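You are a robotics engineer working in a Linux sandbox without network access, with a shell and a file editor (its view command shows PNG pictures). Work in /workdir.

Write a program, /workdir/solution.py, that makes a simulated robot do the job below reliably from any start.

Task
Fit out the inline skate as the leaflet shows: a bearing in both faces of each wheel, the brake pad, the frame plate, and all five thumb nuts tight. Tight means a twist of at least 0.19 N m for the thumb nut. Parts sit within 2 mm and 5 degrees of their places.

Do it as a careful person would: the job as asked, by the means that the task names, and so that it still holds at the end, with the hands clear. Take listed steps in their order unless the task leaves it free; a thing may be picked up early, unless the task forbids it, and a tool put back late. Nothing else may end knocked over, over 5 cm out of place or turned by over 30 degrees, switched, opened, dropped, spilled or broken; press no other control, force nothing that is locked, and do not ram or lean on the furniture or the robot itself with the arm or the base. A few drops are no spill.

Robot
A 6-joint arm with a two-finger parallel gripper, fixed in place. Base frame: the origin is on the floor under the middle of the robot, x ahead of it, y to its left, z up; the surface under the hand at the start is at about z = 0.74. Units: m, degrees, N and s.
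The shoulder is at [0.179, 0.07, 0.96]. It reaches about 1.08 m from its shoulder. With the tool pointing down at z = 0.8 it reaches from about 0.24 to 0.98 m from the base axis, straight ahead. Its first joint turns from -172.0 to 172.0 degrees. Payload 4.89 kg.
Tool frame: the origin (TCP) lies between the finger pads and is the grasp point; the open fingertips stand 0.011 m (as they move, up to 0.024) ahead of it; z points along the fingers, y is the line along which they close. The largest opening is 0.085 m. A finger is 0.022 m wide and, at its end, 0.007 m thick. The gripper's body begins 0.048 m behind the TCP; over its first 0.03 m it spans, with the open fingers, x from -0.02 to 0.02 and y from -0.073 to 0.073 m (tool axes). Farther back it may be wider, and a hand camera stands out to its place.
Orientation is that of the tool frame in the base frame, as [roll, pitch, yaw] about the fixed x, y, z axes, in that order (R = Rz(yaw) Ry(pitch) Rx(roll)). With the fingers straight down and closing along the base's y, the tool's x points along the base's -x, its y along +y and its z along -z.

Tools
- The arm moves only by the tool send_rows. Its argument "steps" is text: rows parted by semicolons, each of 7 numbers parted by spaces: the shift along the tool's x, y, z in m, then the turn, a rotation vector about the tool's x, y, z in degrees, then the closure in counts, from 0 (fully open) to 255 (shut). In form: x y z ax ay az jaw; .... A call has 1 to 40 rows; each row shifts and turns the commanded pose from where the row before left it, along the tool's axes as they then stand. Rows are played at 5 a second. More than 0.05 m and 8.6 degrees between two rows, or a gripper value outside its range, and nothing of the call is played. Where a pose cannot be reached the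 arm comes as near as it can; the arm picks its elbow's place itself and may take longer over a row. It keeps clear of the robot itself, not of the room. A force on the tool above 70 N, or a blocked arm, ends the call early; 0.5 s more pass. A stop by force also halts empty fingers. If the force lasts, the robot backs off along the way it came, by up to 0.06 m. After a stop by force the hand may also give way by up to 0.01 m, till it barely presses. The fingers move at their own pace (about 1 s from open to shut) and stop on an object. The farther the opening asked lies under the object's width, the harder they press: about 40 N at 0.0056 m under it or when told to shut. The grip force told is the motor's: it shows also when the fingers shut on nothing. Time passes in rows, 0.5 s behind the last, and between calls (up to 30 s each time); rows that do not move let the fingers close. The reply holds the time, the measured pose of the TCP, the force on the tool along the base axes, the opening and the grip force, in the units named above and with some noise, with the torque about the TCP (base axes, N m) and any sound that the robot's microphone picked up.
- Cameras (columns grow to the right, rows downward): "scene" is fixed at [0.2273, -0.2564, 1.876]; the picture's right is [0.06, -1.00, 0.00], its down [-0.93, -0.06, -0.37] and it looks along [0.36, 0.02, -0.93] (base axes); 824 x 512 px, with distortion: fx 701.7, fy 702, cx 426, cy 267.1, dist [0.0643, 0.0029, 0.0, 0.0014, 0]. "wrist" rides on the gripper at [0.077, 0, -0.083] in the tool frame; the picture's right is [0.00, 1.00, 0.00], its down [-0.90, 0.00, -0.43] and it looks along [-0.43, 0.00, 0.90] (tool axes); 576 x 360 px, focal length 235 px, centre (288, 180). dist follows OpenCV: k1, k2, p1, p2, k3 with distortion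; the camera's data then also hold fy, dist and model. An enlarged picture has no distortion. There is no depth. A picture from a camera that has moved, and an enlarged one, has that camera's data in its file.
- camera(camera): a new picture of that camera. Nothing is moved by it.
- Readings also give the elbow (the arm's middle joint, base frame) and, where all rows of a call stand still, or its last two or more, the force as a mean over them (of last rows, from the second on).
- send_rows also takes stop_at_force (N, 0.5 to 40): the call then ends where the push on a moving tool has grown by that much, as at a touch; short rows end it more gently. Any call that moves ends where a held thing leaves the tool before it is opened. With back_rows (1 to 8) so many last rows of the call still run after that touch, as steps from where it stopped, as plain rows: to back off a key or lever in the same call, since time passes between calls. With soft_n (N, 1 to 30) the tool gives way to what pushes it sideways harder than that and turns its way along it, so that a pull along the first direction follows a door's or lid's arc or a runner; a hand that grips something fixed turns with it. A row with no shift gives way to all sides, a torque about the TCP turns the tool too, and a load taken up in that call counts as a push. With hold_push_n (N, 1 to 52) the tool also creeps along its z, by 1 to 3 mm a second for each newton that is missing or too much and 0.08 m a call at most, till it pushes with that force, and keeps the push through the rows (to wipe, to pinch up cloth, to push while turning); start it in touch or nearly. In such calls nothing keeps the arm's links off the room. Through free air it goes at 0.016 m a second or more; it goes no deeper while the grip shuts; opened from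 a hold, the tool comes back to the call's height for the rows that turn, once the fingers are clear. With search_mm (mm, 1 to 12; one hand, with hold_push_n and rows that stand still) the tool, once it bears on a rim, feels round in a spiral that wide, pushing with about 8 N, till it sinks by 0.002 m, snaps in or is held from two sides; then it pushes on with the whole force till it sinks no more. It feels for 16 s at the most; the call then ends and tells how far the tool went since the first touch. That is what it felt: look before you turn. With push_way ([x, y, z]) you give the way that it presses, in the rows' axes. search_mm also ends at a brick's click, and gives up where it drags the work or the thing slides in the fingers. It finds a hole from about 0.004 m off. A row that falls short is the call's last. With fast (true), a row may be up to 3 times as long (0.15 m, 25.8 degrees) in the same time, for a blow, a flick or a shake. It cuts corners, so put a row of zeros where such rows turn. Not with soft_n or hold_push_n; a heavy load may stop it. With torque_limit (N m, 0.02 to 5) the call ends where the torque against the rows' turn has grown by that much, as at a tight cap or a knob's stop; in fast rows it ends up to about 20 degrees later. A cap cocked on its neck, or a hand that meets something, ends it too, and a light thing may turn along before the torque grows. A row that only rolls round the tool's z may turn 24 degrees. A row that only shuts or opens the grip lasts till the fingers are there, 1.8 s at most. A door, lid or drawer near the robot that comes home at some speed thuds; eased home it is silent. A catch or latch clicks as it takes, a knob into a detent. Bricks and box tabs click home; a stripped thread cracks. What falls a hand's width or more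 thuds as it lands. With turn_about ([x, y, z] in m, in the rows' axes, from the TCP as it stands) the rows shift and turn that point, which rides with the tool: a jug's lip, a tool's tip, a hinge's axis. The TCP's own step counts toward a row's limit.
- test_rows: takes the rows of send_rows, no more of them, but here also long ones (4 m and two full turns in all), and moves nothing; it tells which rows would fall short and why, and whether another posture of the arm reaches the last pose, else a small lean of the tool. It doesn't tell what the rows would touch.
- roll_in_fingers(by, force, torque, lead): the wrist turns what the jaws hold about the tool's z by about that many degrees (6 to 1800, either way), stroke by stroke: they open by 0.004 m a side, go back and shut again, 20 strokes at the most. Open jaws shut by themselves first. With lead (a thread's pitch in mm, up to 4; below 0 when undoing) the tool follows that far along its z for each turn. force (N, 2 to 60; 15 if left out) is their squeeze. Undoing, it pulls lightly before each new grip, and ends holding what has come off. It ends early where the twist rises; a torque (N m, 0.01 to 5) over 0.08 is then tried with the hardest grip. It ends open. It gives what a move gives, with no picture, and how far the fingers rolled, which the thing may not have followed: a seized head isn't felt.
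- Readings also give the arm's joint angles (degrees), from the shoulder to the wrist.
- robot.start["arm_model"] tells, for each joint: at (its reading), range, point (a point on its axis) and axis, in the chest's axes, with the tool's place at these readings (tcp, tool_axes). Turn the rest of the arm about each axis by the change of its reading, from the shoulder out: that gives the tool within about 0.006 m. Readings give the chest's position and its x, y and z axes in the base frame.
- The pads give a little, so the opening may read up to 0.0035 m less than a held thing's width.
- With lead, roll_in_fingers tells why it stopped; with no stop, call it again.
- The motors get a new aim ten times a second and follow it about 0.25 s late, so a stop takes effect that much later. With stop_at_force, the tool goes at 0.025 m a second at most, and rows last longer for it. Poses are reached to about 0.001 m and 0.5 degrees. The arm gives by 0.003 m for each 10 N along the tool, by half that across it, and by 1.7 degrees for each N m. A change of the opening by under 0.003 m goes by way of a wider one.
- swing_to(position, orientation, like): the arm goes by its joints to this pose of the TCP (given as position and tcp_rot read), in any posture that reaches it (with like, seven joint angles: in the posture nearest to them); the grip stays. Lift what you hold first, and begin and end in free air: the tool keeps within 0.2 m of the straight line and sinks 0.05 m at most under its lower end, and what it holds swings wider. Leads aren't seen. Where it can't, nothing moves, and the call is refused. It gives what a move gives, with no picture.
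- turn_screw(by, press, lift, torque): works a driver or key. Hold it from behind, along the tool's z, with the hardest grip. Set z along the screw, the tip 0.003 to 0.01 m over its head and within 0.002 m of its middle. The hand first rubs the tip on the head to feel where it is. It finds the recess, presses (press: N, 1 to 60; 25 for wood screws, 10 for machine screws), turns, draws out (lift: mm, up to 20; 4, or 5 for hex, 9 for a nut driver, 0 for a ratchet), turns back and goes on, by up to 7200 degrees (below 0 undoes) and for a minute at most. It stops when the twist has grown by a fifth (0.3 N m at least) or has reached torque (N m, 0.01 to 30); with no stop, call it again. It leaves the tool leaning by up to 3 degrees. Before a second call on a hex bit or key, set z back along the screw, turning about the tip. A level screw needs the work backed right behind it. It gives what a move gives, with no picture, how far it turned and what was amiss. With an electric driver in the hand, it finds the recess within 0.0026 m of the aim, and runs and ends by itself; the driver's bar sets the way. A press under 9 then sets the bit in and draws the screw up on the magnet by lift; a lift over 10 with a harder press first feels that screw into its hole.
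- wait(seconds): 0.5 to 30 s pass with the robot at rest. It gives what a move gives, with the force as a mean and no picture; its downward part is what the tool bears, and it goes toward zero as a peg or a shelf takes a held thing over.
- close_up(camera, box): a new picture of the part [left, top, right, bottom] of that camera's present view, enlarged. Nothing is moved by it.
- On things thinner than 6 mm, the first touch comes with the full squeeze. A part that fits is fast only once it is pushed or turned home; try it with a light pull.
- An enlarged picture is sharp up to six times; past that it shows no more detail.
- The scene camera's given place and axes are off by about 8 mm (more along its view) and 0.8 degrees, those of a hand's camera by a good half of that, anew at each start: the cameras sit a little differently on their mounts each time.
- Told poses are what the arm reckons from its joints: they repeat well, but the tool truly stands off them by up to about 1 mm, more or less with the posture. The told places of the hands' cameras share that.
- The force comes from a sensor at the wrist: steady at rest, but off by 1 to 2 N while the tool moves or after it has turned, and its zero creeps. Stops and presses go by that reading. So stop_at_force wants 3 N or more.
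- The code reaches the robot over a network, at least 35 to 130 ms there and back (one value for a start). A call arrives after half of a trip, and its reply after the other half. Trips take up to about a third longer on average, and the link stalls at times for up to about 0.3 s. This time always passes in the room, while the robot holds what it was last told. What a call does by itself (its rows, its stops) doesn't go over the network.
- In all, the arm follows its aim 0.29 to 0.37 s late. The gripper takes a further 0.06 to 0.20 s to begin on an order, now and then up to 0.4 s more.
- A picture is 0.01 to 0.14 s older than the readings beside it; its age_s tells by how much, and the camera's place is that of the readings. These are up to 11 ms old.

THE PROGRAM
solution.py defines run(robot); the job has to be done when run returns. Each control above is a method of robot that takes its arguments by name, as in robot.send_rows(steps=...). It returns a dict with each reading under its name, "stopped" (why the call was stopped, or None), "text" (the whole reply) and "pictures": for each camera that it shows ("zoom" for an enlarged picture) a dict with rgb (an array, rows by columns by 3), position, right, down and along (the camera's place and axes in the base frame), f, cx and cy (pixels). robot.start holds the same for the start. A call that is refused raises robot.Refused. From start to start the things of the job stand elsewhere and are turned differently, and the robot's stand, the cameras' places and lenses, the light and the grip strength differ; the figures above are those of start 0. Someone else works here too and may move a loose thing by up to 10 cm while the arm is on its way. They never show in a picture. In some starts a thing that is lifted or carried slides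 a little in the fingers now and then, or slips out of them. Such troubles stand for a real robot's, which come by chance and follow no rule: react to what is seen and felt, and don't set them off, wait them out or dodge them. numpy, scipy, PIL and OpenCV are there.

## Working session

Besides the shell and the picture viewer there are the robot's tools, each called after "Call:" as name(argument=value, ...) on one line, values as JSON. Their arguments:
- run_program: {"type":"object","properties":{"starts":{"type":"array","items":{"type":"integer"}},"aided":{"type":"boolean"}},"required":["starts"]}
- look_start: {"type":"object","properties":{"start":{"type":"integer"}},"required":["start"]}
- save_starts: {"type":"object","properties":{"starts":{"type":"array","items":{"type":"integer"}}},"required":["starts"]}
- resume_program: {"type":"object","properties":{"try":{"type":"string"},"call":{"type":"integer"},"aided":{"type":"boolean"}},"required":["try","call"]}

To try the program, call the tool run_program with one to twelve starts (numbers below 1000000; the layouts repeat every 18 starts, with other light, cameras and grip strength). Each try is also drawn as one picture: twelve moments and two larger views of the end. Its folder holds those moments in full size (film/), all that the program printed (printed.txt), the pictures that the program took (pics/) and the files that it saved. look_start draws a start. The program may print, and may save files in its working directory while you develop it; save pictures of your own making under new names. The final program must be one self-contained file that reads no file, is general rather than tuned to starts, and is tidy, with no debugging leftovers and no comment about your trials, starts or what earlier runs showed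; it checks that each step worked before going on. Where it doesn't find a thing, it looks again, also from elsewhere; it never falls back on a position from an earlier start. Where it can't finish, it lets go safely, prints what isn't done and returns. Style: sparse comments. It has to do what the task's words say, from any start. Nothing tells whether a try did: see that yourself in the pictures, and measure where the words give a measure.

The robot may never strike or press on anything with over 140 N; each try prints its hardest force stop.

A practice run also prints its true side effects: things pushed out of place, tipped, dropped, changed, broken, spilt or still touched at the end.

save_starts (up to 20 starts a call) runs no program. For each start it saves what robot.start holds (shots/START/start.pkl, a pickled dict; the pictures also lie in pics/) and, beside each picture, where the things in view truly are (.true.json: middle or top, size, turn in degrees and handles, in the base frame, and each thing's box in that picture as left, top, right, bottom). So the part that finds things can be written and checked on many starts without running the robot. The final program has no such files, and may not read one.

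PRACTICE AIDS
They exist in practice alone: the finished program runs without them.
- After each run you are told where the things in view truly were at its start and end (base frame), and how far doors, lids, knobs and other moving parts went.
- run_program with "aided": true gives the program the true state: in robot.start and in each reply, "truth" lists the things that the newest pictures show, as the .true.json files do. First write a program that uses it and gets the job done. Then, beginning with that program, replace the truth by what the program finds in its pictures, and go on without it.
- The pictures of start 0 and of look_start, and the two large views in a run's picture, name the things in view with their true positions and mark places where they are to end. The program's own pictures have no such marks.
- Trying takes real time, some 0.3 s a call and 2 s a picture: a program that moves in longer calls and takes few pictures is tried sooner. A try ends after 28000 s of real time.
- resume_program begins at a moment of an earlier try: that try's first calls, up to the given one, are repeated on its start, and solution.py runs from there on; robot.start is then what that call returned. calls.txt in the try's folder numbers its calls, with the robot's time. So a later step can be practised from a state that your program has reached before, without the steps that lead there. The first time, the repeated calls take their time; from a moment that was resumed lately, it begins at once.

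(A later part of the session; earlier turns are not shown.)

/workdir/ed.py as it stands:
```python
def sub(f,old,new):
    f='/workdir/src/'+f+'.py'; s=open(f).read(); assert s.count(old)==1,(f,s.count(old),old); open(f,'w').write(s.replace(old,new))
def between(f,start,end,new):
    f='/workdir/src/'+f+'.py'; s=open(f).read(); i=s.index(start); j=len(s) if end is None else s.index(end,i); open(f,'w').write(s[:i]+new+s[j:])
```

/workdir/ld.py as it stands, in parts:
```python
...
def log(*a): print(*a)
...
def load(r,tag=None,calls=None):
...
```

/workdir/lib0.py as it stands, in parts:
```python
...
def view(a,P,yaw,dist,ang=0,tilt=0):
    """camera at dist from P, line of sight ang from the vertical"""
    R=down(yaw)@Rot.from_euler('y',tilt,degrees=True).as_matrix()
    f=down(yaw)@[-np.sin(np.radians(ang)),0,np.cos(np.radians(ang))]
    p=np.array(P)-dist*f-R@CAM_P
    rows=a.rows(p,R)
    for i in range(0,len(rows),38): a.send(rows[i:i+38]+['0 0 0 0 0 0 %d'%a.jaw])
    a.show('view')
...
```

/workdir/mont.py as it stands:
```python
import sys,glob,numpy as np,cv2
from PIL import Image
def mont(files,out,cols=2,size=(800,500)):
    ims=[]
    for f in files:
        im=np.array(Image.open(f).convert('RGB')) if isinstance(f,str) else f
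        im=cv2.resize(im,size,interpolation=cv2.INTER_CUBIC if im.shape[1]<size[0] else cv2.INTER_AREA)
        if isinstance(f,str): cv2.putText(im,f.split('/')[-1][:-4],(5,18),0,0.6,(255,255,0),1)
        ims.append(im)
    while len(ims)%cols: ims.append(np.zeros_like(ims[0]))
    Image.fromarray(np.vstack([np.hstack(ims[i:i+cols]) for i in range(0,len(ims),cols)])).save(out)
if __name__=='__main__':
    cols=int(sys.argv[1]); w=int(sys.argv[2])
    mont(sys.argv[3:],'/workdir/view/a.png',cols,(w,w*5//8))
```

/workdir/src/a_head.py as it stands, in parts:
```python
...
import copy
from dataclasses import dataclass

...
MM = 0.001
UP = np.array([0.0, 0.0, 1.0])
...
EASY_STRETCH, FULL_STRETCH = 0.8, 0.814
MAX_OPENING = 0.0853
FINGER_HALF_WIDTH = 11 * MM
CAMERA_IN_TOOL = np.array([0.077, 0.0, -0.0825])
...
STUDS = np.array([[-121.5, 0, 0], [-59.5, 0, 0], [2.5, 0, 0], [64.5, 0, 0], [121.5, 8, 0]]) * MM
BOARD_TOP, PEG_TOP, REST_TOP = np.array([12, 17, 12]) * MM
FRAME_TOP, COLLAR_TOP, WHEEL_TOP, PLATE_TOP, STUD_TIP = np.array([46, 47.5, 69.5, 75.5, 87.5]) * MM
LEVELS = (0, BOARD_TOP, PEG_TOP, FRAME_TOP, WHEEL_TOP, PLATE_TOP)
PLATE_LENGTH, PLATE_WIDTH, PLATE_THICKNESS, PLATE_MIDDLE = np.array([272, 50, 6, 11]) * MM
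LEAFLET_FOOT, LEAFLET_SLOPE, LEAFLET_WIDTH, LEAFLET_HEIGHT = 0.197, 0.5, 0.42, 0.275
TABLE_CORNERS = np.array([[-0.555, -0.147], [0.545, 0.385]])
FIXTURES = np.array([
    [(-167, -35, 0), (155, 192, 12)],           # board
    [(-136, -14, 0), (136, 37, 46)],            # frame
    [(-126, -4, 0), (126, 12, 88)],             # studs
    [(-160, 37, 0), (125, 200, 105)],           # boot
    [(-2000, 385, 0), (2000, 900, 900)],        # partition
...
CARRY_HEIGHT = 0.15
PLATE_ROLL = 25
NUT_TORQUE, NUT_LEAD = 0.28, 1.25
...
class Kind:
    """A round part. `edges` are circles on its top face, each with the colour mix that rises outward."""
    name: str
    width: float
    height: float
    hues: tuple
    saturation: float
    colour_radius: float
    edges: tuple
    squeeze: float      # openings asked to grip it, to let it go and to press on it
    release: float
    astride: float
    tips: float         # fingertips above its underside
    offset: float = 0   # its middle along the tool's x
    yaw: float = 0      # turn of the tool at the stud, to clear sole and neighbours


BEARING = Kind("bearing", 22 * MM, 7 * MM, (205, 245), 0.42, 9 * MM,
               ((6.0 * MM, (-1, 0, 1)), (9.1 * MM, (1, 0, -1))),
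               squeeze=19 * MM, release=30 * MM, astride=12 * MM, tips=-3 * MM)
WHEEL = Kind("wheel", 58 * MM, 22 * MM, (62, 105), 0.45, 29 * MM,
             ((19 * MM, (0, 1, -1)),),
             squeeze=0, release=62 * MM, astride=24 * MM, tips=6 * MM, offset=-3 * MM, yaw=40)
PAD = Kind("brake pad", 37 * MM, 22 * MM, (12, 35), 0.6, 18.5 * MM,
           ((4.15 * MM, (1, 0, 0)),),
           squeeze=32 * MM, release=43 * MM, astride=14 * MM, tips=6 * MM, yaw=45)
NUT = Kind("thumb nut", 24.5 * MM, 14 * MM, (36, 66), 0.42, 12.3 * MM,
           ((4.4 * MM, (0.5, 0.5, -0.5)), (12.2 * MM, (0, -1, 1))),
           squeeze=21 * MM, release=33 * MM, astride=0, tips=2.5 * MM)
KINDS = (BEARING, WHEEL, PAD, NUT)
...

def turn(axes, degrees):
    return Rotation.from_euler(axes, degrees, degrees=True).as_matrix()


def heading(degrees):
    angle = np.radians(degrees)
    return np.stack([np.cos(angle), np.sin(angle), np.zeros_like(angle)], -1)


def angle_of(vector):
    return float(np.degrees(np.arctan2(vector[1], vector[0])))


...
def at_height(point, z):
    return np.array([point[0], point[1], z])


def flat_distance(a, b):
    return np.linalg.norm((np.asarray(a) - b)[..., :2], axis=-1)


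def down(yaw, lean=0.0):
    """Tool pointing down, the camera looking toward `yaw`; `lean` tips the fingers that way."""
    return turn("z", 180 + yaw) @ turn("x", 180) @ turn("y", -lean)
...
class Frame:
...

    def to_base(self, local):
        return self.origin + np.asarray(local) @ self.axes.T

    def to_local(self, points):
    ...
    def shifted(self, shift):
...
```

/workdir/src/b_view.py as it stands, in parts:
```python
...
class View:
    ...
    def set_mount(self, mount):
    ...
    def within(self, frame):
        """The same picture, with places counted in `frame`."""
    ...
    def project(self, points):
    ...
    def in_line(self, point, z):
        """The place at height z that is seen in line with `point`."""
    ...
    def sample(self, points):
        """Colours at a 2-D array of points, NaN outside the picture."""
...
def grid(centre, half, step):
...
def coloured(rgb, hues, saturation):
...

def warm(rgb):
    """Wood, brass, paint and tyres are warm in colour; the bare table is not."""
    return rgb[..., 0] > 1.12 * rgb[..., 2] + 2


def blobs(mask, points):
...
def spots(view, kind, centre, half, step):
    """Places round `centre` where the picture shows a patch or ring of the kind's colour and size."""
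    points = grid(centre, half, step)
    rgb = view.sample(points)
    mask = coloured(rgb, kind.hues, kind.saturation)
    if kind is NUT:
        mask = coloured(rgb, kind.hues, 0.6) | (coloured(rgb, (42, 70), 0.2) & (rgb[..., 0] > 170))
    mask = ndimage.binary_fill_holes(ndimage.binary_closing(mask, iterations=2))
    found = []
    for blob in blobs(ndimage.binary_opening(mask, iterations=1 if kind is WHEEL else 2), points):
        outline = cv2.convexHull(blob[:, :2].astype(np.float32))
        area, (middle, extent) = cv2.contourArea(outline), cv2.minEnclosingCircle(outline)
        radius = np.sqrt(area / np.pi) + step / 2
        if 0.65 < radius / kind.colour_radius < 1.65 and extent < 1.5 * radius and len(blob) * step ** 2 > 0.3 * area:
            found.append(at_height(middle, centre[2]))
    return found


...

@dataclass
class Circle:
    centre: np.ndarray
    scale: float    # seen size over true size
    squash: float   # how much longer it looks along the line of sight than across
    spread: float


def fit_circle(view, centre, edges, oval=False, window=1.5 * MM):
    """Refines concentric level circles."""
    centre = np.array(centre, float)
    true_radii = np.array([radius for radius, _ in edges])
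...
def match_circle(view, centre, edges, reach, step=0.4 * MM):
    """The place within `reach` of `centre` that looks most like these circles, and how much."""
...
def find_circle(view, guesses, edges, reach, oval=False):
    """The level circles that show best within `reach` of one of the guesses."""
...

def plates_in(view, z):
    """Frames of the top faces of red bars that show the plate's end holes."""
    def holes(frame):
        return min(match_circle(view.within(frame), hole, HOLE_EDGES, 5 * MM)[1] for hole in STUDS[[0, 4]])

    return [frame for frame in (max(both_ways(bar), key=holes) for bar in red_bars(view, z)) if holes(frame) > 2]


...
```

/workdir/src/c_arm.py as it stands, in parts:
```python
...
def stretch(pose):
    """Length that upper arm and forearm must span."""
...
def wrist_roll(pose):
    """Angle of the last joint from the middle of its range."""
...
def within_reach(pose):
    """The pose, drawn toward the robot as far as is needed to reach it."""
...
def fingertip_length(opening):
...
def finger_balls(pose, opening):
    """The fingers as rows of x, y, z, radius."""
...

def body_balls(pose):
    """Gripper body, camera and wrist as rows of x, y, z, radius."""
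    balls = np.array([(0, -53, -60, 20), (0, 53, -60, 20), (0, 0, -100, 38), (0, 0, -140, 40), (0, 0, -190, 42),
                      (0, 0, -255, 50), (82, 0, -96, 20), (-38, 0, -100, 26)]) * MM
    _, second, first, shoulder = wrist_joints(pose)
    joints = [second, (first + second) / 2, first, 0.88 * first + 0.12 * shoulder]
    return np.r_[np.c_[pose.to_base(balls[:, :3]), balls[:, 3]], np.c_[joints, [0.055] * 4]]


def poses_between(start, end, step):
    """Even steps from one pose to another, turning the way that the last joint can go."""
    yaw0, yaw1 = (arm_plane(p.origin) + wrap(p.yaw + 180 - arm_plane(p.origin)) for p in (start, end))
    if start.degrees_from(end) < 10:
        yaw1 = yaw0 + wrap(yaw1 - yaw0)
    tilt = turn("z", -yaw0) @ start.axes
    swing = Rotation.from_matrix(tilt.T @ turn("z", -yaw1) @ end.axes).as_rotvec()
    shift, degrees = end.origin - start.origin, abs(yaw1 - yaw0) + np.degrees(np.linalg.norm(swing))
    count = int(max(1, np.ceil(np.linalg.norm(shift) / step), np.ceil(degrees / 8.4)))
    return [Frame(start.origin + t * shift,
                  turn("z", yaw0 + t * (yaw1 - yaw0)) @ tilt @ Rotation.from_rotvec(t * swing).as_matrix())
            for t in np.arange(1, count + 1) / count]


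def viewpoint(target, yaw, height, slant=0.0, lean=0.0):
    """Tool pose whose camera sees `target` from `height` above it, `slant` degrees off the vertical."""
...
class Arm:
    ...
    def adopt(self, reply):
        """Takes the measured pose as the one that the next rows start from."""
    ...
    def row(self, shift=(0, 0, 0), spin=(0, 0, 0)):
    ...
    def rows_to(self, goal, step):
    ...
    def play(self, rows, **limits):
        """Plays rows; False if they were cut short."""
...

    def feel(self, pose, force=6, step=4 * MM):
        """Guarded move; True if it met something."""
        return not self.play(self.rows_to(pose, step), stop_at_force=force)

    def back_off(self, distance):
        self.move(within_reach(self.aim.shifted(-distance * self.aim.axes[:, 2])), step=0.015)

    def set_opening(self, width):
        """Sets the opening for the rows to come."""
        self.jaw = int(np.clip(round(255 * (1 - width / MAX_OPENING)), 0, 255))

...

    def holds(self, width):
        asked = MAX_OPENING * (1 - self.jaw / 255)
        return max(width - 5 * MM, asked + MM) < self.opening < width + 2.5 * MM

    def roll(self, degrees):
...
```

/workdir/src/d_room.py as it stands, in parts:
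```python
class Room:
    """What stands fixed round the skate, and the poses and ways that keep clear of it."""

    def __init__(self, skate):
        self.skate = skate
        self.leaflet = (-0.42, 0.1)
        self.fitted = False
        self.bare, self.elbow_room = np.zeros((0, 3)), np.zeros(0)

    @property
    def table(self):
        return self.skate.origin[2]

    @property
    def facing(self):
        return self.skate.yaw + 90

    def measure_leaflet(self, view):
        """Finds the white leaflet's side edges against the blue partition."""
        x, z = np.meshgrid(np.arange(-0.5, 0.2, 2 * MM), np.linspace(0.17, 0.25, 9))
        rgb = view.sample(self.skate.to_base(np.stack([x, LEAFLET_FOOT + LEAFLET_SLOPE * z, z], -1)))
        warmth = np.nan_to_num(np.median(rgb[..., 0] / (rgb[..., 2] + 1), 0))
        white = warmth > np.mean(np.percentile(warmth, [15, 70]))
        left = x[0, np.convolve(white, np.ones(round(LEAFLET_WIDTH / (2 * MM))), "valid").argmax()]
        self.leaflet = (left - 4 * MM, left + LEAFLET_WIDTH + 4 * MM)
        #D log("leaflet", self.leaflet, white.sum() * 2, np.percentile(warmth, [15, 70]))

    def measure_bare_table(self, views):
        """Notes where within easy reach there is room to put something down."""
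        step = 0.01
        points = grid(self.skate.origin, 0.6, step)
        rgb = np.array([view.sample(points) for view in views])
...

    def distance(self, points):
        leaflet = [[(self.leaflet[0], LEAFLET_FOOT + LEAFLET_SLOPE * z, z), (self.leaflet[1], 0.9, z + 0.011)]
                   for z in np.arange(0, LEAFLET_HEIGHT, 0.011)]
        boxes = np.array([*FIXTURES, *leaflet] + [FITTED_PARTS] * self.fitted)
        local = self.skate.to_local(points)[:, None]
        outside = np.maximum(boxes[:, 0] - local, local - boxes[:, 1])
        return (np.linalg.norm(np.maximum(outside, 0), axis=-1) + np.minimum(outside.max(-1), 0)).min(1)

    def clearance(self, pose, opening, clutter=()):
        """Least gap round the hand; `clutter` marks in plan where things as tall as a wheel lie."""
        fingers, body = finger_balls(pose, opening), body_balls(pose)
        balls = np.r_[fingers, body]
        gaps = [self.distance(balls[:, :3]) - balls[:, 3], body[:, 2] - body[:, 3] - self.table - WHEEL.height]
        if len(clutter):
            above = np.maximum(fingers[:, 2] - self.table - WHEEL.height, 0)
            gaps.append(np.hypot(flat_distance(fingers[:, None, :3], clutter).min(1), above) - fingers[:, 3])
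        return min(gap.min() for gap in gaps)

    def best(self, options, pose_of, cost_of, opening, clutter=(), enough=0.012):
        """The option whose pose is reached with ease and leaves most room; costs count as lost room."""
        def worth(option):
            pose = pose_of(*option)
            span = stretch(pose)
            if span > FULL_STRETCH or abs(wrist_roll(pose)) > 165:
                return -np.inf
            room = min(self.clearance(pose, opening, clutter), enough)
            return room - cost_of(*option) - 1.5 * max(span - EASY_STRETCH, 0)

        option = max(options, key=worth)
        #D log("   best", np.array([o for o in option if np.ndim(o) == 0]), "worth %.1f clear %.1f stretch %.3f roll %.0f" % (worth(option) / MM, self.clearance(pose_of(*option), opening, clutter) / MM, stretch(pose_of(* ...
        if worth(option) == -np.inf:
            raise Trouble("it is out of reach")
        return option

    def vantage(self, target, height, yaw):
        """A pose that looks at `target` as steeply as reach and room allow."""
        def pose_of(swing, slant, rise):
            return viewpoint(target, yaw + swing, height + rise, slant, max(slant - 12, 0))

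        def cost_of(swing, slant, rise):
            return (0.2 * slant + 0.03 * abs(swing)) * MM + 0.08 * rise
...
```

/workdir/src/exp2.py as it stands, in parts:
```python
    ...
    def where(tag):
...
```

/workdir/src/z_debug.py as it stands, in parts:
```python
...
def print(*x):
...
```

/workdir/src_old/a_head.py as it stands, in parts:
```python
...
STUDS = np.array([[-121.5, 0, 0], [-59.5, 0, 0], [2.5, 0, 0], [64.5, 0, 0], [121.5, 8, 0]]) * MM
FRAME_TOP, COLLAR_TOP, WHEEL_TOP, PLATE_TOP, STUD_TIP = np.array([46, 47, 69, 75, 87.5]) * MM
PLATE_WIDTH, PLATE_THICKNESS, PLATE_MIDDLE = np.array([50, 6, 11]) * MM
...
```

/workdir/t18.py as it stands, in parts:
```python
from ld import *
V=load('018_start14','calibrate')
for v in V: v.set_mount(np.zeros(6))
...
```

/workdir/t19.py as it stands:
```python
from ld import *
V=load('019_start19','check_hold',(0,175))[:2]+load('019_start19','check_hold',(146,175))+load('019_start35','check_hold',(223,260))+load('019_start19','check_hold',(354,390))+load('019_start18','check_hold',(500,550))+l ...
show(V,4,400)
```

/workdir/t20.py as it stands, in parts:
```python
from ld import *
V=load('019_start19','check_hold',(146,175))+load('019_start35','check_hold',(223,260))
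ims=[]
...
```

View /workdir/view/a.png

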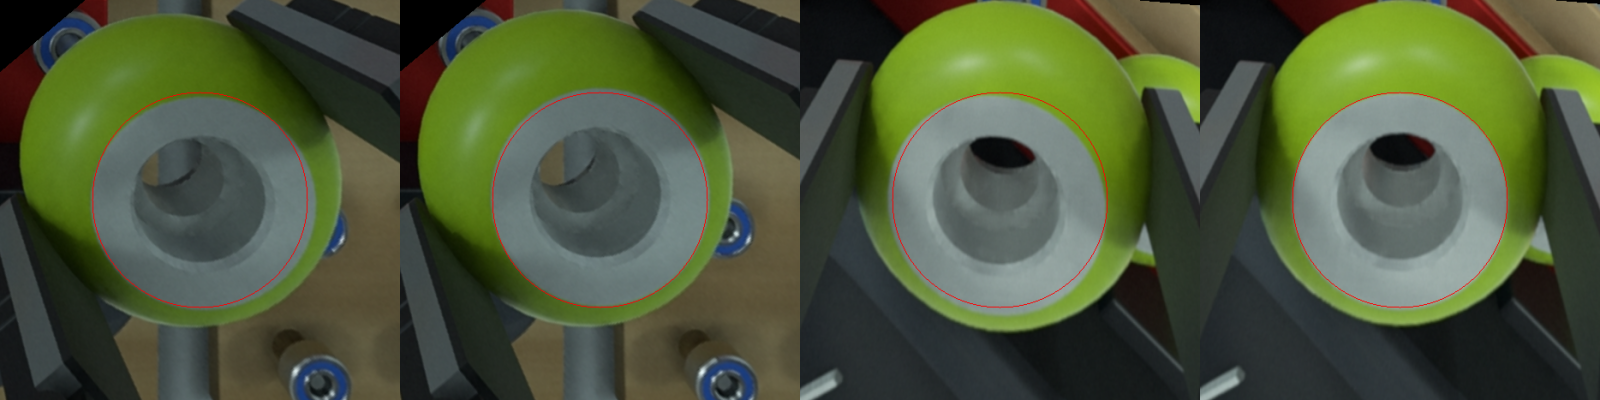

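```bash
cd /workdir && cat > t21.py <<'EOF'
from ld import *
ims=[];out=[]
for r,c0 in (('018_start14',411),('019_start18',380),('019_start19',420),('019_start25',405)):
    for v in load(r,'measure',(c0,999)):
        t=np.array(v.target); t=v.in_line(t,0.754)
        c,s=match_circle(v,t,NUT.edges[1:],8*MM)
        C=fit_circle(v,c,NUT.edges[1:])
        if C is None: print(r,v.call,'none',s); continue
        ang=heading(np.arange(0,360,5.)); rad=np.arange(5.6,10,.2)*MM*C.scale
        P=C.centre+ang[:,None]*rad[None,:,None]
        g=np.log(v.sample(P)[...,:2].mean(-1)+5)
        g=ndimage.gaussian_filter(g,1,mode=('wrap','nearest'))
        rough=np.percentile(np.ptp(g,axis=1),75)
        slant=np.degrees(np.arctan2(flat_distance(v.origin,t),v.origin[2]-t[2]))
        out.append((rough,r,v.call,slant,C.spread/MM,C.scale))
        im=np.nan_to_num(v.sample(grid(C.centre,.016,.2*MM))).astype(np.uint8).copy(); cv2.putText(im,'%.2f'%rough,(2,14),0,.5,(255,255,255),1); ims.append((rough,im))
out.sort()
for o in out: print('%.3f %s %d slant %.0f spread %.2f scale %.3f'%o)
ims.sort(key=lambda x:x[0]); mont([i for _,i in ims],'view/a.png',12,(130,130))
EOF
python3 t21.py | awk 'NR%4==0 || NR>44'
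```

```text
0.015 018_start14 584 slant 26 spread 0.24 scale 0.988
0.017 019_start19 533 slant 18 spread 0.23 scale 0.988
0.019 018_start14 414 slant 5 spread 0.22 scale 0.989
0.020 019_start19 570 slant 22 spread 0.21 scale 0.985
0.022 018_start14 498 slant 6 spread 0.24 scale 0.989
0.024 019_start19 572 slant 35 spread 0.23 scale 0.995
0.024 018_start14 486 slant 28 spread 0.18 scale 0.987
0.027 019_start19 586 slant 29 spread 0.21 scale 0.992
0.029 019_start25 441 slant 18 spread 0.22 scale 0.984
0.032 019_start25 523 slant 29 spread 0.27 scale 0.990
0.034 019_start25 443 slant 29 spread 0.26 scale 0.990
0.034 019_start18 400 slant 30 spread 0.24 scale 0.997
0.034 019_start18 434 slant 7 spread 0.21 scale 0.988
0.036 019_start18 436 slant 30 spread 0.22 scale 0.993
0.036 019_start18 607 slant 30 spread 0.27 scale 0.995
0.036 019_start18 605 slant 12 spread 0.19 scale 0.986
0.037 019_start18 467 slant 7 spread 0.17 scale 0.989
0.038 019_start18 505 slant 30 spread 0.21 scale 0.993
0.039 019_start18 398 slant 7 spread 0.21 scale 0.987
0.044 019_start18 503 slant 8 spread 0.22 scale 0.988
0.047 019_start18 593 slant 63 spread 0.30 scale 1.004
0.054 019_start18 591 slant 39 spread 0.17 scale 0.993
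0.060 018_start14 536 slant 34 spread 0.24 scale 0.974
0.183 019_start19 676 slant 14 spread 0.21 scale 0.978
0.221 019_start19 671 slant 14 spread 0.23 scale 0.977
0.226 019_start19 666 slant 14 spread 0.21 scale 0.977
0.234 019_start19 681 slant 14 spread 0.21 scale 0.976
0.243 019_start19 656 slant 15 spread 0.22 scale 0.979
0.262 019_start19 661 slant 14 spread 0.22 scale 0.978
0.538 019_start19 668 slant 29 spread 0.23 scale 0.974
0.586 019_start19 629 slant 26 spread 0.20 scale 0.981
0.590 019_start19 678 slant 29 spread 0.22 scale 0.973
0.633 019_start19 663 slant 29 spread 0.21 scale 0.974
0.657 019_start19 658 slant 29 spread 0.22 scale 0.973
0.662 019_start19 683 slant 29 spread 0.21 scale 0.975
0.706 019_start19 642 slant 27 spread 0.20 scale 0.982
0.755 019_start19 673 slant 29 spread 0.22 scale 0.971
0.869 019_start19 644 slant 41 spread 0.23 scale 0.975
```

View /workdir/view/a.png

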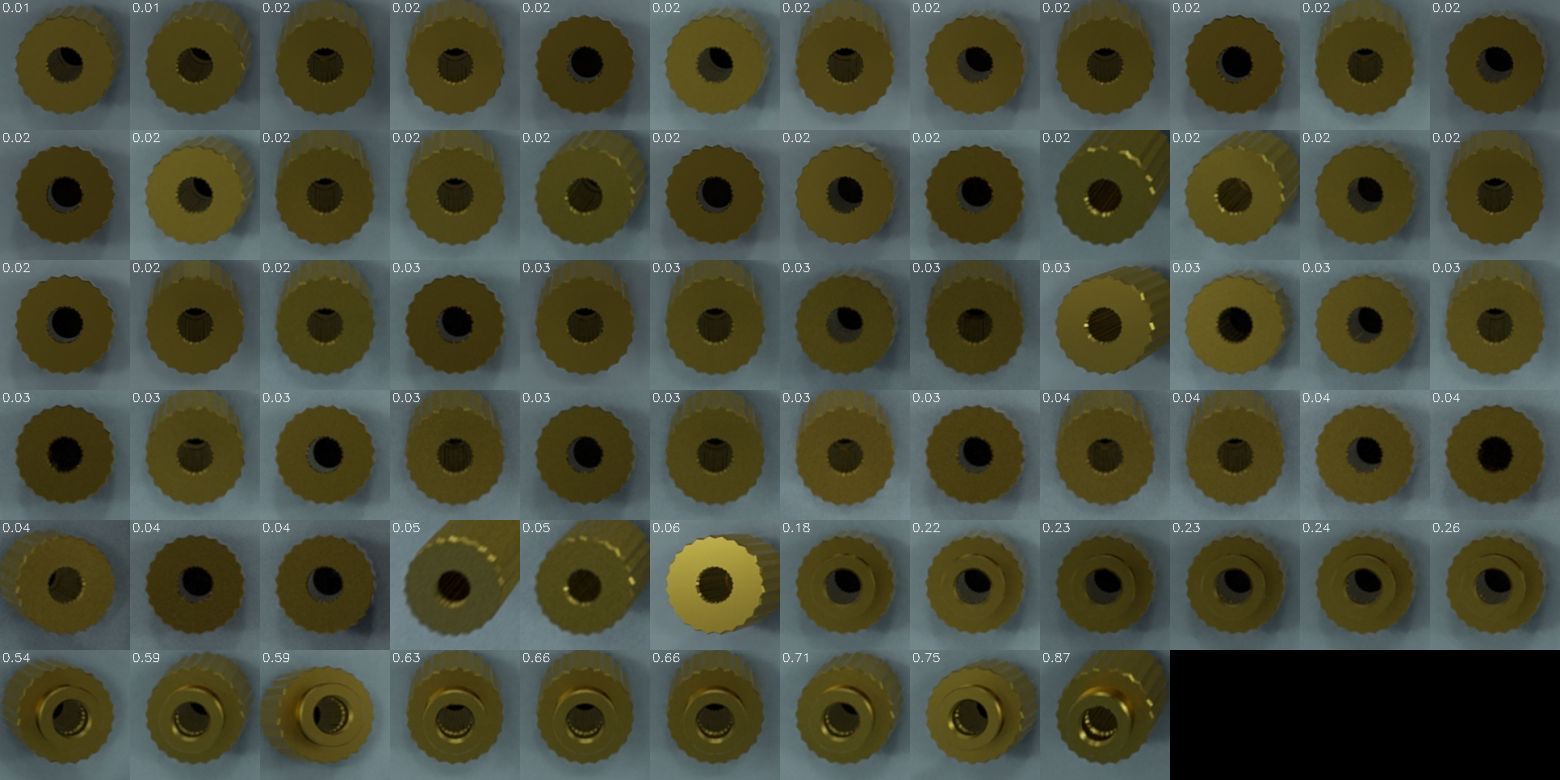

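```bash
cd /workdir && cp -r src src_v2 && cat > t22.py <<'EOF'
from ld import *
V=load('019_start25','survey',(0,30))
room=Room(Frame(np.array([600.15,-258.01,740.05])*MM,turn('z',-89.978)))
mount=np.r_[np.array([1.72,1.27,-2.12])*MM,np.radians([-0.32,0.22,-0.22])]
ims=[]
for v,z in ((V[1],0.09),(V[2],0.09),(V[3],0.09),(V[1],0.05),(V[2],0.05),(V[3],0.05)):
    v.set_mount(mount); w=v.within(room.skate)
    x,y=np.meshgrid(np.arange(-.22,.2,.0008),np.arange(.25,-.06,-.0008))
    im=np.nan_to_num(w.sample(np.stack([x,y,0*x+z],-1))); im=np.clip(im*1.5,0,255).astype(np.uint8).copy()
    for gx in range(-200,200,50): cv2.line(im,(int((gx+220)/.8),0),(int((gx+220)/.8),999),(255,255,0) if gx else (255,0,0),1)
    for gy in range(-50,250,50): cv2.line(im,(0,int((250-gy)/.8)),(999,int((250-gy)/.8)),(255,255,0) if gy else (255,0,0),1)
    ims.append(im)
mont(ims,'view/a.png',3,(525,388))
EOF
python3 t22.py
```

```text
(no output)
```

View /workdir/view/a.png

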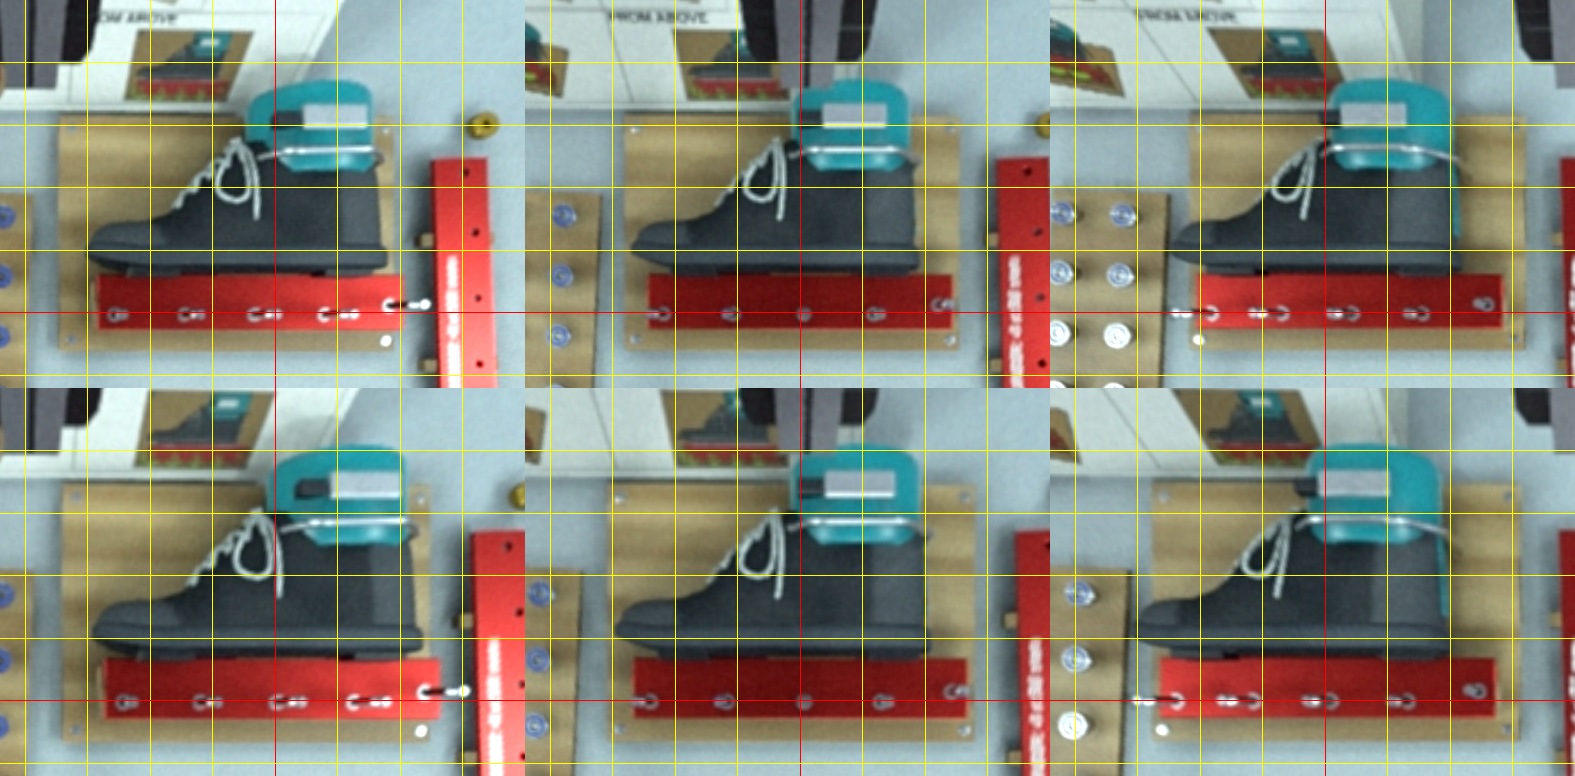

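```bash
cd /workdir && ls src_v2 && diff -rq src src_v2; ls -l --time-style=full-iso view/a.png
```

```text
a_head.py
b_view.py
c_arm.py
d_room.py
e_job.py
exp1.py
exp2.py
exp_survey.py
z_debug.py
-rw-r--r-- 1 agent agent 1182572 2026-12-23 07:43:50.796506185 +0000 view/a.png
```

```bash
cd /workdir && python3 - <<'EOF'
from ed import *
# ---------- head
sub('a_head','np.array([46, 47.5, 69.5, 75.5, 87.5])','np.array([46, 47, 69, 75, 87.5])')
between('a_head','FIXTURES = np.array([','PLATE_ROLL = 25','''FIXTURES = np.array([                           # lowest corner, highest corner
    [(-167, -35, 0), (155, 192, 12)],           # board
    [(-136, -14, 0), (136, 37, 46)],            # frame
    [(-152, 37, 0), (120, 85, 103)],            # sole and toe
    [(-95, 37, 0), (120, 155, 103)],            # instep
    [(-20, 100, 0), (122, 208, 108)],           # shaft
    [(-2000, 385, 0), (2000, 900, 900)],        # partition
    [(-2000, 100, 0), (-590, 900, 250)],        # the neighbours' benches
    [(580, 100, 0), (2000, 900, 250)]]) * MM
STUD_RADIUS = 4 * MM

LANE_EDGE = -0.046
CARRY_HEIGHTS = (0.045, 0.08, 0.125, 0.2)
LEANS = range(-51, 40, 3)
''')
sub('a_head','''    """A round part. `edges` are circles on its top face, each with the colour mix that rises outward."""''',
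'''    """A round part. `edges` are circles on its top face, each with the colour mix that rises outward."""''')
sub('a_head','''    edges: tuple
''','''    edges: tuple
    profile: tuple      # its outline as heights and radii, in mm
''')
sub('a_head','''    yaw: float = 0      # turn of the tool at the stud, to clear sole and neighbours
''','''    yaw: float = 0      # turn of the tool at the stud, to clear sole and neighbours

    def reach(self, axis, directions):
        """How far the part extends in each direction from the middle of its underside."""
        heights, radii = np.transpose(self.profile) * MM
        along = (np.asarray(directions) @ axis)[..., None]
        return (heights * along + radii * np.sqrt(np.clip(1 - along ** 2, 0, 1))).max(-1)
''')
sub('a_head','''(9.1 * MM, (1, 0, -1))),
''','''(9.1 * MM, (1, 0, -1))), ((0, 11), (7, 11)),
''')
sub('a_head','''((19 * MM, (0, 1, -1)),),
''','''((19 * MM, (0, 1, -1)),), ((0, 21), (3, 25.5), (7, 28.3), (11, 29), (15, 28.3), (19, 25.5), (22, 21)),
''')
sub('a_head','''((4.15 * MM, (1, 0, 0)),),
           squeeze''','''((4.15 * MM, (1, 0, 0)),), ((0, 17), (3, 18.5), (19, 18.5), (22, 17)),
           squeeze''')
sub('a_head','''(12.2 * MM, (0, -1, 1))),
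''','''(12.2 * MM, (0, -1, 1))), ((0, 7), (3, 12.2), (14, 12.2)),
''')
sub('a_head','''def turn(axes, degrees):''','''class OutOfReach(Trouble):
    """No pose both reaches the place and keeps clear of the room."""


def turn(axes, degrees):''')
sub('a_head','''    def to_base(self, local):''','''    @property
    def tilt(self):
        return float(np.degrees(np.arccos(np.clip(self.axes[2, 2], -1, 1))))

    def to_base(self, local):''')

# ---------- view
sub('b_view','''    rgb = view.sample(points)
    mask = coloured(rgb, kind.hues, kind.saturation)
    if kind is NUT:
        mask = coloured(rgb, kind.hues, 0.6) | (coloured(rgb, (42, 70), 0.2) & (rgb[..., 0] > 170))
    mask = ndimage.binary_fill_holes(ndimage.binary_closing(mask, iterations=2))
''','''    mask = ndimage.binary_fill_holes(ndimage.binary_closing(looks_like(view.sample(points), kind), iterations=2))
''')
sub('b_view','''def warm(rgb):''','''def looks_like(rgb, kind):
    if kind is NUT:
        return coloured(rgb, kind.hues, 0.6) | (coloured(rgb, (42, 70), 0.2) & (rgb[..., 0] > 170))
    return coloured(rgb, kind.hues, kind.saturation)


def warm(rgb):''')
sub('b_view','''def plates_in(view, z):''','''def shows_boss(view, centre):
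    """Whether the nut whose knob's top is at `centre` has its narrow boss up: the right face is plain."""
    face = centre + heading(np.arange(0, 360, 5.0))[:, None] * np.arange(5.8, 9.8, 0.2)[None, :, None] * MM
    shade = ndimage.gaussian_filter(np.log(view.sample(face)[..., :2].mean(-1) + 5), 1, mode=("wrap", "nearest"))
    return np.percentile(np.ptp(shade, axis=1), 75) > 0.2


def find_face(view, kind, guesses, reach, oval=False):
    """The circles of a part that lies level and the right way up."""
    circle = find_circle(view, guesses, kind.edges, reach, oval)
    return None if circle and kind is NUT and shows_boss(view, circle.centre) else circle


def tangent_planes(view, kind, guess):
    """Outward normals of planes through the camera that touch the patch of the kind's colour at `guess`."""
    size = view.f * kind.width / np.linalg.norm(guess - view.origin)
    mask = looks_like(ndimage.gaussian_filter(view.rgb, (1, 1, 0)), kind)
    mask = ndimage.binary_opening(ndimage.binary_fill_holes(ndimage.binary_closing(mask, iterations=3)), iterations=2)
    pixels = np.stack(np.meshgrid(*map(np.arange, mask.shape[::-1])), -1)
    patches = [patch for patch in blobs(mask, pixels)
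               if 0.5 * size < np.ptp(patch, axis=0).max() < 1.6 * size and len(patch) > 0.03 * size ** 2]
    if not patches:
        return None
    patch = min(patches, key=lambda patch: np.linalg.norm(patch.mean(0) - view.project(guess)))
    ways = heading(np.arange(0, 360, 10.0))[:, :2]
    normals = np.c_[ways, -((patch - view.middle) @ ways.T).max(0) / view.f]
    return normals / np.linalg.norm(normals, axis=1, keepdims=True) @ view.axes.T


def fit_solid(views, kind, guess):
    """The frame of a part's underside, however it lies, from its outlines seen from several sides."""
    seen = [(view.origin, tangent_planes(view, kind, guess)) for view in views]
    seen = [(origin, normals) for origin, normals in seen if normals is not None]
    if len(seen) < 2:
        return None

    def frame_of(x):
        axes = turn("yz", x[3:5])
        return Frame(x[:3] * MM - kind.height / 2 * axes[:, 2], axes)

    def misfit(x):
        part, gaps = frame_of(x), []
        axis = part.axes[:, 2]
        for origin, normals in seen:
            shape = kind
            if kind is BEARING:     # only the seal that faces the camera is coloured
                shape = replace(kind, profile=((kind.height / MM * (axis @ (origin - part.origin) > 0), 9.1),))
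            gaps.append(normals @ (part.origin - origin) + shape.reach(axis, normals))
        return np.concatenate(gaps) / MM + x[5]

    starts = [(tilt, way) for tilt in ((10, 50, 90, 130, 170) if kind is NUT else (10, 50, 85)) for way in (0, 90, 180, 270)]
    fit = min((least_squares(misfit, [*guess / MM, *start, 0], loss="soft_l1", f_scale=0.3) for start in starts),
              key=lambda fit: fit.cost)
    part = frame_of(fit.x)
    #D log("   solid", kind.name, len(seen), fit.x[:3], "tilt %.0f way %.0f margin %.2f misfit %.2f" % (part.tilt, angle_of(part.axes[:, 2]), fit.x[5], np.percentile(abs(fit.fun), 80)))
    if np.percentile(abs(fit.fun), 80) > 1.5 or abs(fit.x[5]) > 2.5:
        return None
    middle = part.to_base(np.mean([z for z, r in kind.profile if r == max(r for _, r in kind.profile)]) * MM * UP)
    if min(part.tilt, 180 - part.tilt) < 15:
        if kind is not NUT:
            return Frame(middle - kind.height / 2 * UP, np.eye(3))
        if np.mean([shows_boss(view, middle + 5.5 * MM * UP) for view in views]) < 0.5:
            return Frame(middle - 8.5 * MM * UP, np.eye(3))
        return Frame(middle + 8.5 * MM * UP, turn("x", 180))
    if part.tilt > 90 and kind is not NUT:
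        return part @ Frame(kind.height * UP, turn("x", 180))
    return part


def plates_in(view, z):''')
sub('a_head','from dataclasses import dataclass','from dataclasses import dataclass, replace')

# ---------- arm
sub('c_arm','''def body_balls(pose):''','''def fingertip_corners(opening):
    """The outer corners of the fingertips, in the tool's frame."""
    return np.array([(x * FINGER_HALF_WIDTH, y * (opening / 2 + FINGER_THICKNESS), fingertip_length(opening))
                     for x in (-1, 1) for y in (-1, 1)])


def body_balls(pose):''')
sub('a_head','FINGER_HALF_WIDTH = 11 * MM','FINGER_HALF_WIDTH, FINGER_THICKNESS = 11 * MM, 7 * MM')
sub('c_arm','''    joints = [second, (first + second) / 2, first, 0.88 * first + 0.12 * shoulder]
    return np.r_[np.c_[pose.to_base(balls[:, :3]), balls[:, 3]], np.c_[joints, [0.055] * 4]]''',
'''    links = [second, (first + second) / 2, first] + [first + t * (shoulder - first) for t in (0.08, 0.16, 0.24, 0.32)]
    return np.r_[np.c_[pose.to_base(balls[:, :3]), balls[:, 3]], np.c_[links, [0.055] * 3 + [0.045] * 4]]''')
sub('c_arm','"""Gripper body, camera and wrist as rows of x, y, z, radius."""','"""Gripper body, camera, wrist and forearm as rows of x, y, z, radius."""')
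sub('c_arm','''    def feel(self, pose, force=6, step=4 * MM):
        """Guarded move; True if it met something."""
        return not self.play(self.rows_to(pose, step), stop_at_force=force)
''','''    def feel(self, pose, force=6, step=4 * MM):
        """Guarded move; True if it met something."""
        return not self.play(self.rows_to(pose, step), stop_at_force=force)

    def wipe(self, pose, force):
        """Level move that keeps pressing down."""
        downward = [round(float(v), 4) for v in -self.aim.axes[2]]
        self.play([self.row()] * 3 + self.rows_to(pose, 4 * MM), hold_push_n=force, push_way=downward)
        self.adopt(self.reply)
''')
sub('c_arm','''    def holds(self, width):
        asked = MAX_OPENING * (1 - self.jaw / 255)
        return max(width - 5 * MM, asked + MM) < self.opening < width + 2.5 * MM
''','''    @property
    def asked_opening(self):
        return MAX_OPENING * (1 - self.jaw / 255)

    def holds(self, width):
        return max(width - 5 * MM, self.asked_opening + MM) < self.opening < width + 2.5 * MM
''')

# ---------- room
between('d_room','class Room:','    @property\n    def table','''class Room:
    """What stands fixed round the skate, and the poses and ways that keep clear of it."""

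    def __init__(self, skate):
        self.skate = skate
        self.bare, self.elbow_room = np.zeros((0, 3)), np.zeros(0)
        self.solids = [(*low, *high, 0) for low, high in FIXTURES]     # boxes, widened in plan by a radius
        for stud in STUDS:
            self.add_round(stud, STUD_RADIUS, STUD_TIP)
        self.place_leaflet(-0.42, 0.1)

    def add_round(self, centre, radius, top):
        self.solids.append((*centre, *at_height(centre, top), radius))

    def add_plate(self):
        corner = np.array([PLATE_LENGTH / 2, PLATE_WIDTH / 2, 0])
        self.solids.append((*([0, PLATE_MIDDLE, 0] - corner), *([0, PLATE_MIDDLE, PLATE_TOP] + corner), 0))

    def place_leaflet(self, left, right):
        self.leaflet = left, right
        self.leaflet_slices = [(left, LEAFLET_FOOT + LEAFLET_SLOPE * z, z, right, 0.9, z + 0.011, 0)
                               for z in np.arange(0, LEAFLET_HEIGHT, 0.011)]

''')
sub('d_room','self.leaflet = (left - 4 * MM, left + LEAFLET_WIDTH + 4 * MM)','self.place_leaflet(left - 4 * MM, left + LEAFLET_WIDTH + 4 * MM)')
between('d_room','    def distance(self, points):',None,'''    def distance(self, points):
        solids = np.array(self.solids + self.leaflet_slices)
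        local = self.skate.to_local(points)[:, None]
        outside = np.maximum(solids[:, :3] - local, local - solids[:, 3:6])
        beside = np.linalg.norm(np.maximum(outside[..., :2], 0), axis=-1) + np.minimum(outside[..., :2].max(-1), 0)
        gaps = np.stack([beside - solids[:, 6], local[..., 2] - solids[:, 5]], -1)
        gaps[..., 1] = np.where(solids[:, 2] > 0, outside[..., 2], gaps[..., 1])
        return (np.linalg.norm(np.maximum(gaps, 0), axis=-1) + np.minimum(gaps.max(-1), 0)).min(1)

    def clearance(self, pose, hand):
        """Least gap between the room and the arm, the hand or its load."""
        body = body_balls(pose)
        balls = np.r_[hand.balls(pose), body]
        return min((self.distance(balls[:, :3]) - balls[:, 3]).min(),
                   (body[:, 2] - body[:, 3]).min() - self.table - WHEEL.height)

    def clutter_gap(self, pose, hand, clutter):
        """Least gap to `clutter`, which marks in plan where things as tall as a wheel lie."""
        if not len(clutter):
            return np.inf
        balls = hand.balls(pose)
        above = np.maximum(balls[:, 2] - self.table - WHEEL.height, 0)
        return (np.hypot(flat_distance(balls[:, None, :3], clutter).min(1), above) - balls[:, 3]).min()

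    def best(self, options, pose_of, cost_of, hand, clutter=(), enough=0.012):
        """The option whose pose is reached with ease and leaves most room; costs count as lost room."""
        def worth(option):
            pose = pose_of(*option)
            span = stretch(pose)
            if span > FULL_STRETCH or abs(wrist_roll(pose)) > 165:
                return -np.inf
            clear = self.clearance(pose, hand)
            if clear < -2.5 * MM:
                return -np.inf
            room = min(clear, self.clutter_gap(pose, hand, clutter), enough)
            return room - cost_of(*option) - 1.5 * max(span - EASY_STRETCH, 0)

        option = max(options, key=worth)
        #D log("   best", np.array([o for o in option if np.ndim(o) == 0]), "worth %.1f clear %.1f stretch %.3f roll %.0f" % (worth(option) / MM, min(self.clearance(pose_of(*option), hand), self.clutter_gap(pose_of(*option), hand, clutter)) / MM, stretch(pose_of(*option)), wrist_roll(pose_of(*option))))
        if worth(option) == -np.inf:
            raise OutOfReach("it is out of reach")
        return option

    def vantage(self, target, height, yaw):
        """A pose that looks at `target` as steeply as reach and room allow."""
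        def pose_of(swing, slant, rise):
            return viewpoint(target, yaw + swing, height + rise, slant, max(slant - 12, 0))

        def cost_of(swing, slant, rise):
            return (0.2 * slant + 0.03 * abs(swing)) * MM + 0.08 * rise

        options = [(swing, slant, rise) for swing in range(-60, 61, 20) for slant in range(6, 55, 4)
                   for rise in (0, 0.05, 0.12)]
        return pose_of(*self.best(options, pose_of, cost_of, Hand(MAX_OPENING), enough=0.025))

    def in_clear(self, pose):
        """The pose, raised and drawn to the front as far as is needed to keep clear."""
        while self.clearance(within_reach(pose), Hand(0.06)) < 0.02 and pose.origin[2] < self.table + 0.5:
            pose = pose.shifted(0.01 * (UP - self.skate.axes[:, 1]))
        return within_reach(pose)

    def raised(self, pose, hand, height):
        balls = hand.balls(pose)
        return within_reach(pose.shifted(max(self.table + height - (balls[:, 2] - balls[:, 3]).min(), 0) * UP))

    def in_lane(self, pose, hand):
        """The pose, drawn to the strip of table in front of the skate."""
        balls = hand.balls(pose)
        low = balls[balls[:, 2] < balls[:, 2].min() + 0.03]
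        beyond = min((self.skate.to_local(low[:, :3])[:, 1] + low[:, 3]).max(), self.skate.to_local(pose.origin)[1] + 0.04)
        return within_reach(pose.shifted(-max(beyond - LANE_EDGE, 0) * self.skate.axes[:, 1]))

    def route(self, start, goal, hand):
        """Poses that lead to `goal`, and the least gap on the way.

        Loads go low along the table's front, where a part that slips out falls least and is easy to get.
        """
        ends = [(end.origin, self.clearance(end, hand)) for end in (start, goal)]
        tried = []
        for route in self.routes(start, goal, hand):
            poses = [pose for a, b in zip([start] + route, route) for pose in poses_between(a, b, 0.015)]
            gaps = np.array([self.clearance(pose, hand) for pose in poses])
            wanted = [min(0.014, *(gap + 0.2 * np.linalg.norm(pose.origin - end) for end, gap in ends)) for pose in poses]
            tried.append(((wanted - gaps).max(), route, gaps.min()))
            if tried[-1][0] < 2 * MM:
                break
        #D len(tried) > 1 and log("   route", len(tried), "short %.1f gap %.1f" % (min(t[0] for t in tried) / MM, min(tried, key=lambda t: t[0])[2] / MM), "load" if hand.load is not None else "")
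        return min(tried, key=lambda entry: entry[0])[1:]

    def routes(self, start, goal, hand):
        empty = hand.load is None
        if empty:
            yield [goal]
        for retreat in (0, 0.07, 0.14):
            leave, arrive = (within_reach(end.shifted(-retreat * (end.tilt < 170) * end.axes[:, 2])) for end in (start, goal))
            for height in CARRY_HEIGHTS:
                first, last = self.raised(leave, hand, height), self.raised(arrive, hand, height)
                near = flat_distance(first.origin, last.origin) < 0.2 and abs(first.origin[2] - last.origin[2]) < 0.03
                if empty or near:
                    yield [leave, first, last, arrive, goal]
                into, before = self.in_lane(first, hand), self.in_lane(last, hand)
                below = self.raised(Frame(at_height(before.origin, self.table), before.axes), hand, height)
                yield [leave, first, into, before if empty else below, before, last, arrive, goal]
''')
sub('c_arm','''def poses_between(''','''@dataclass
class Hand:
    opening: float
    load: np.ndarray = None     # balls in the tool's frame

    def balls(self, pose):
        fingers = finger_balls(pose, self.opening)
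        return fingers if self.load is None else np.r_[fingers, np.c_[pose.to_base(self.load[:, :3]), self.load[:, 3]]]


def poses_between(''')
EOF
```

```text
(no output)
```

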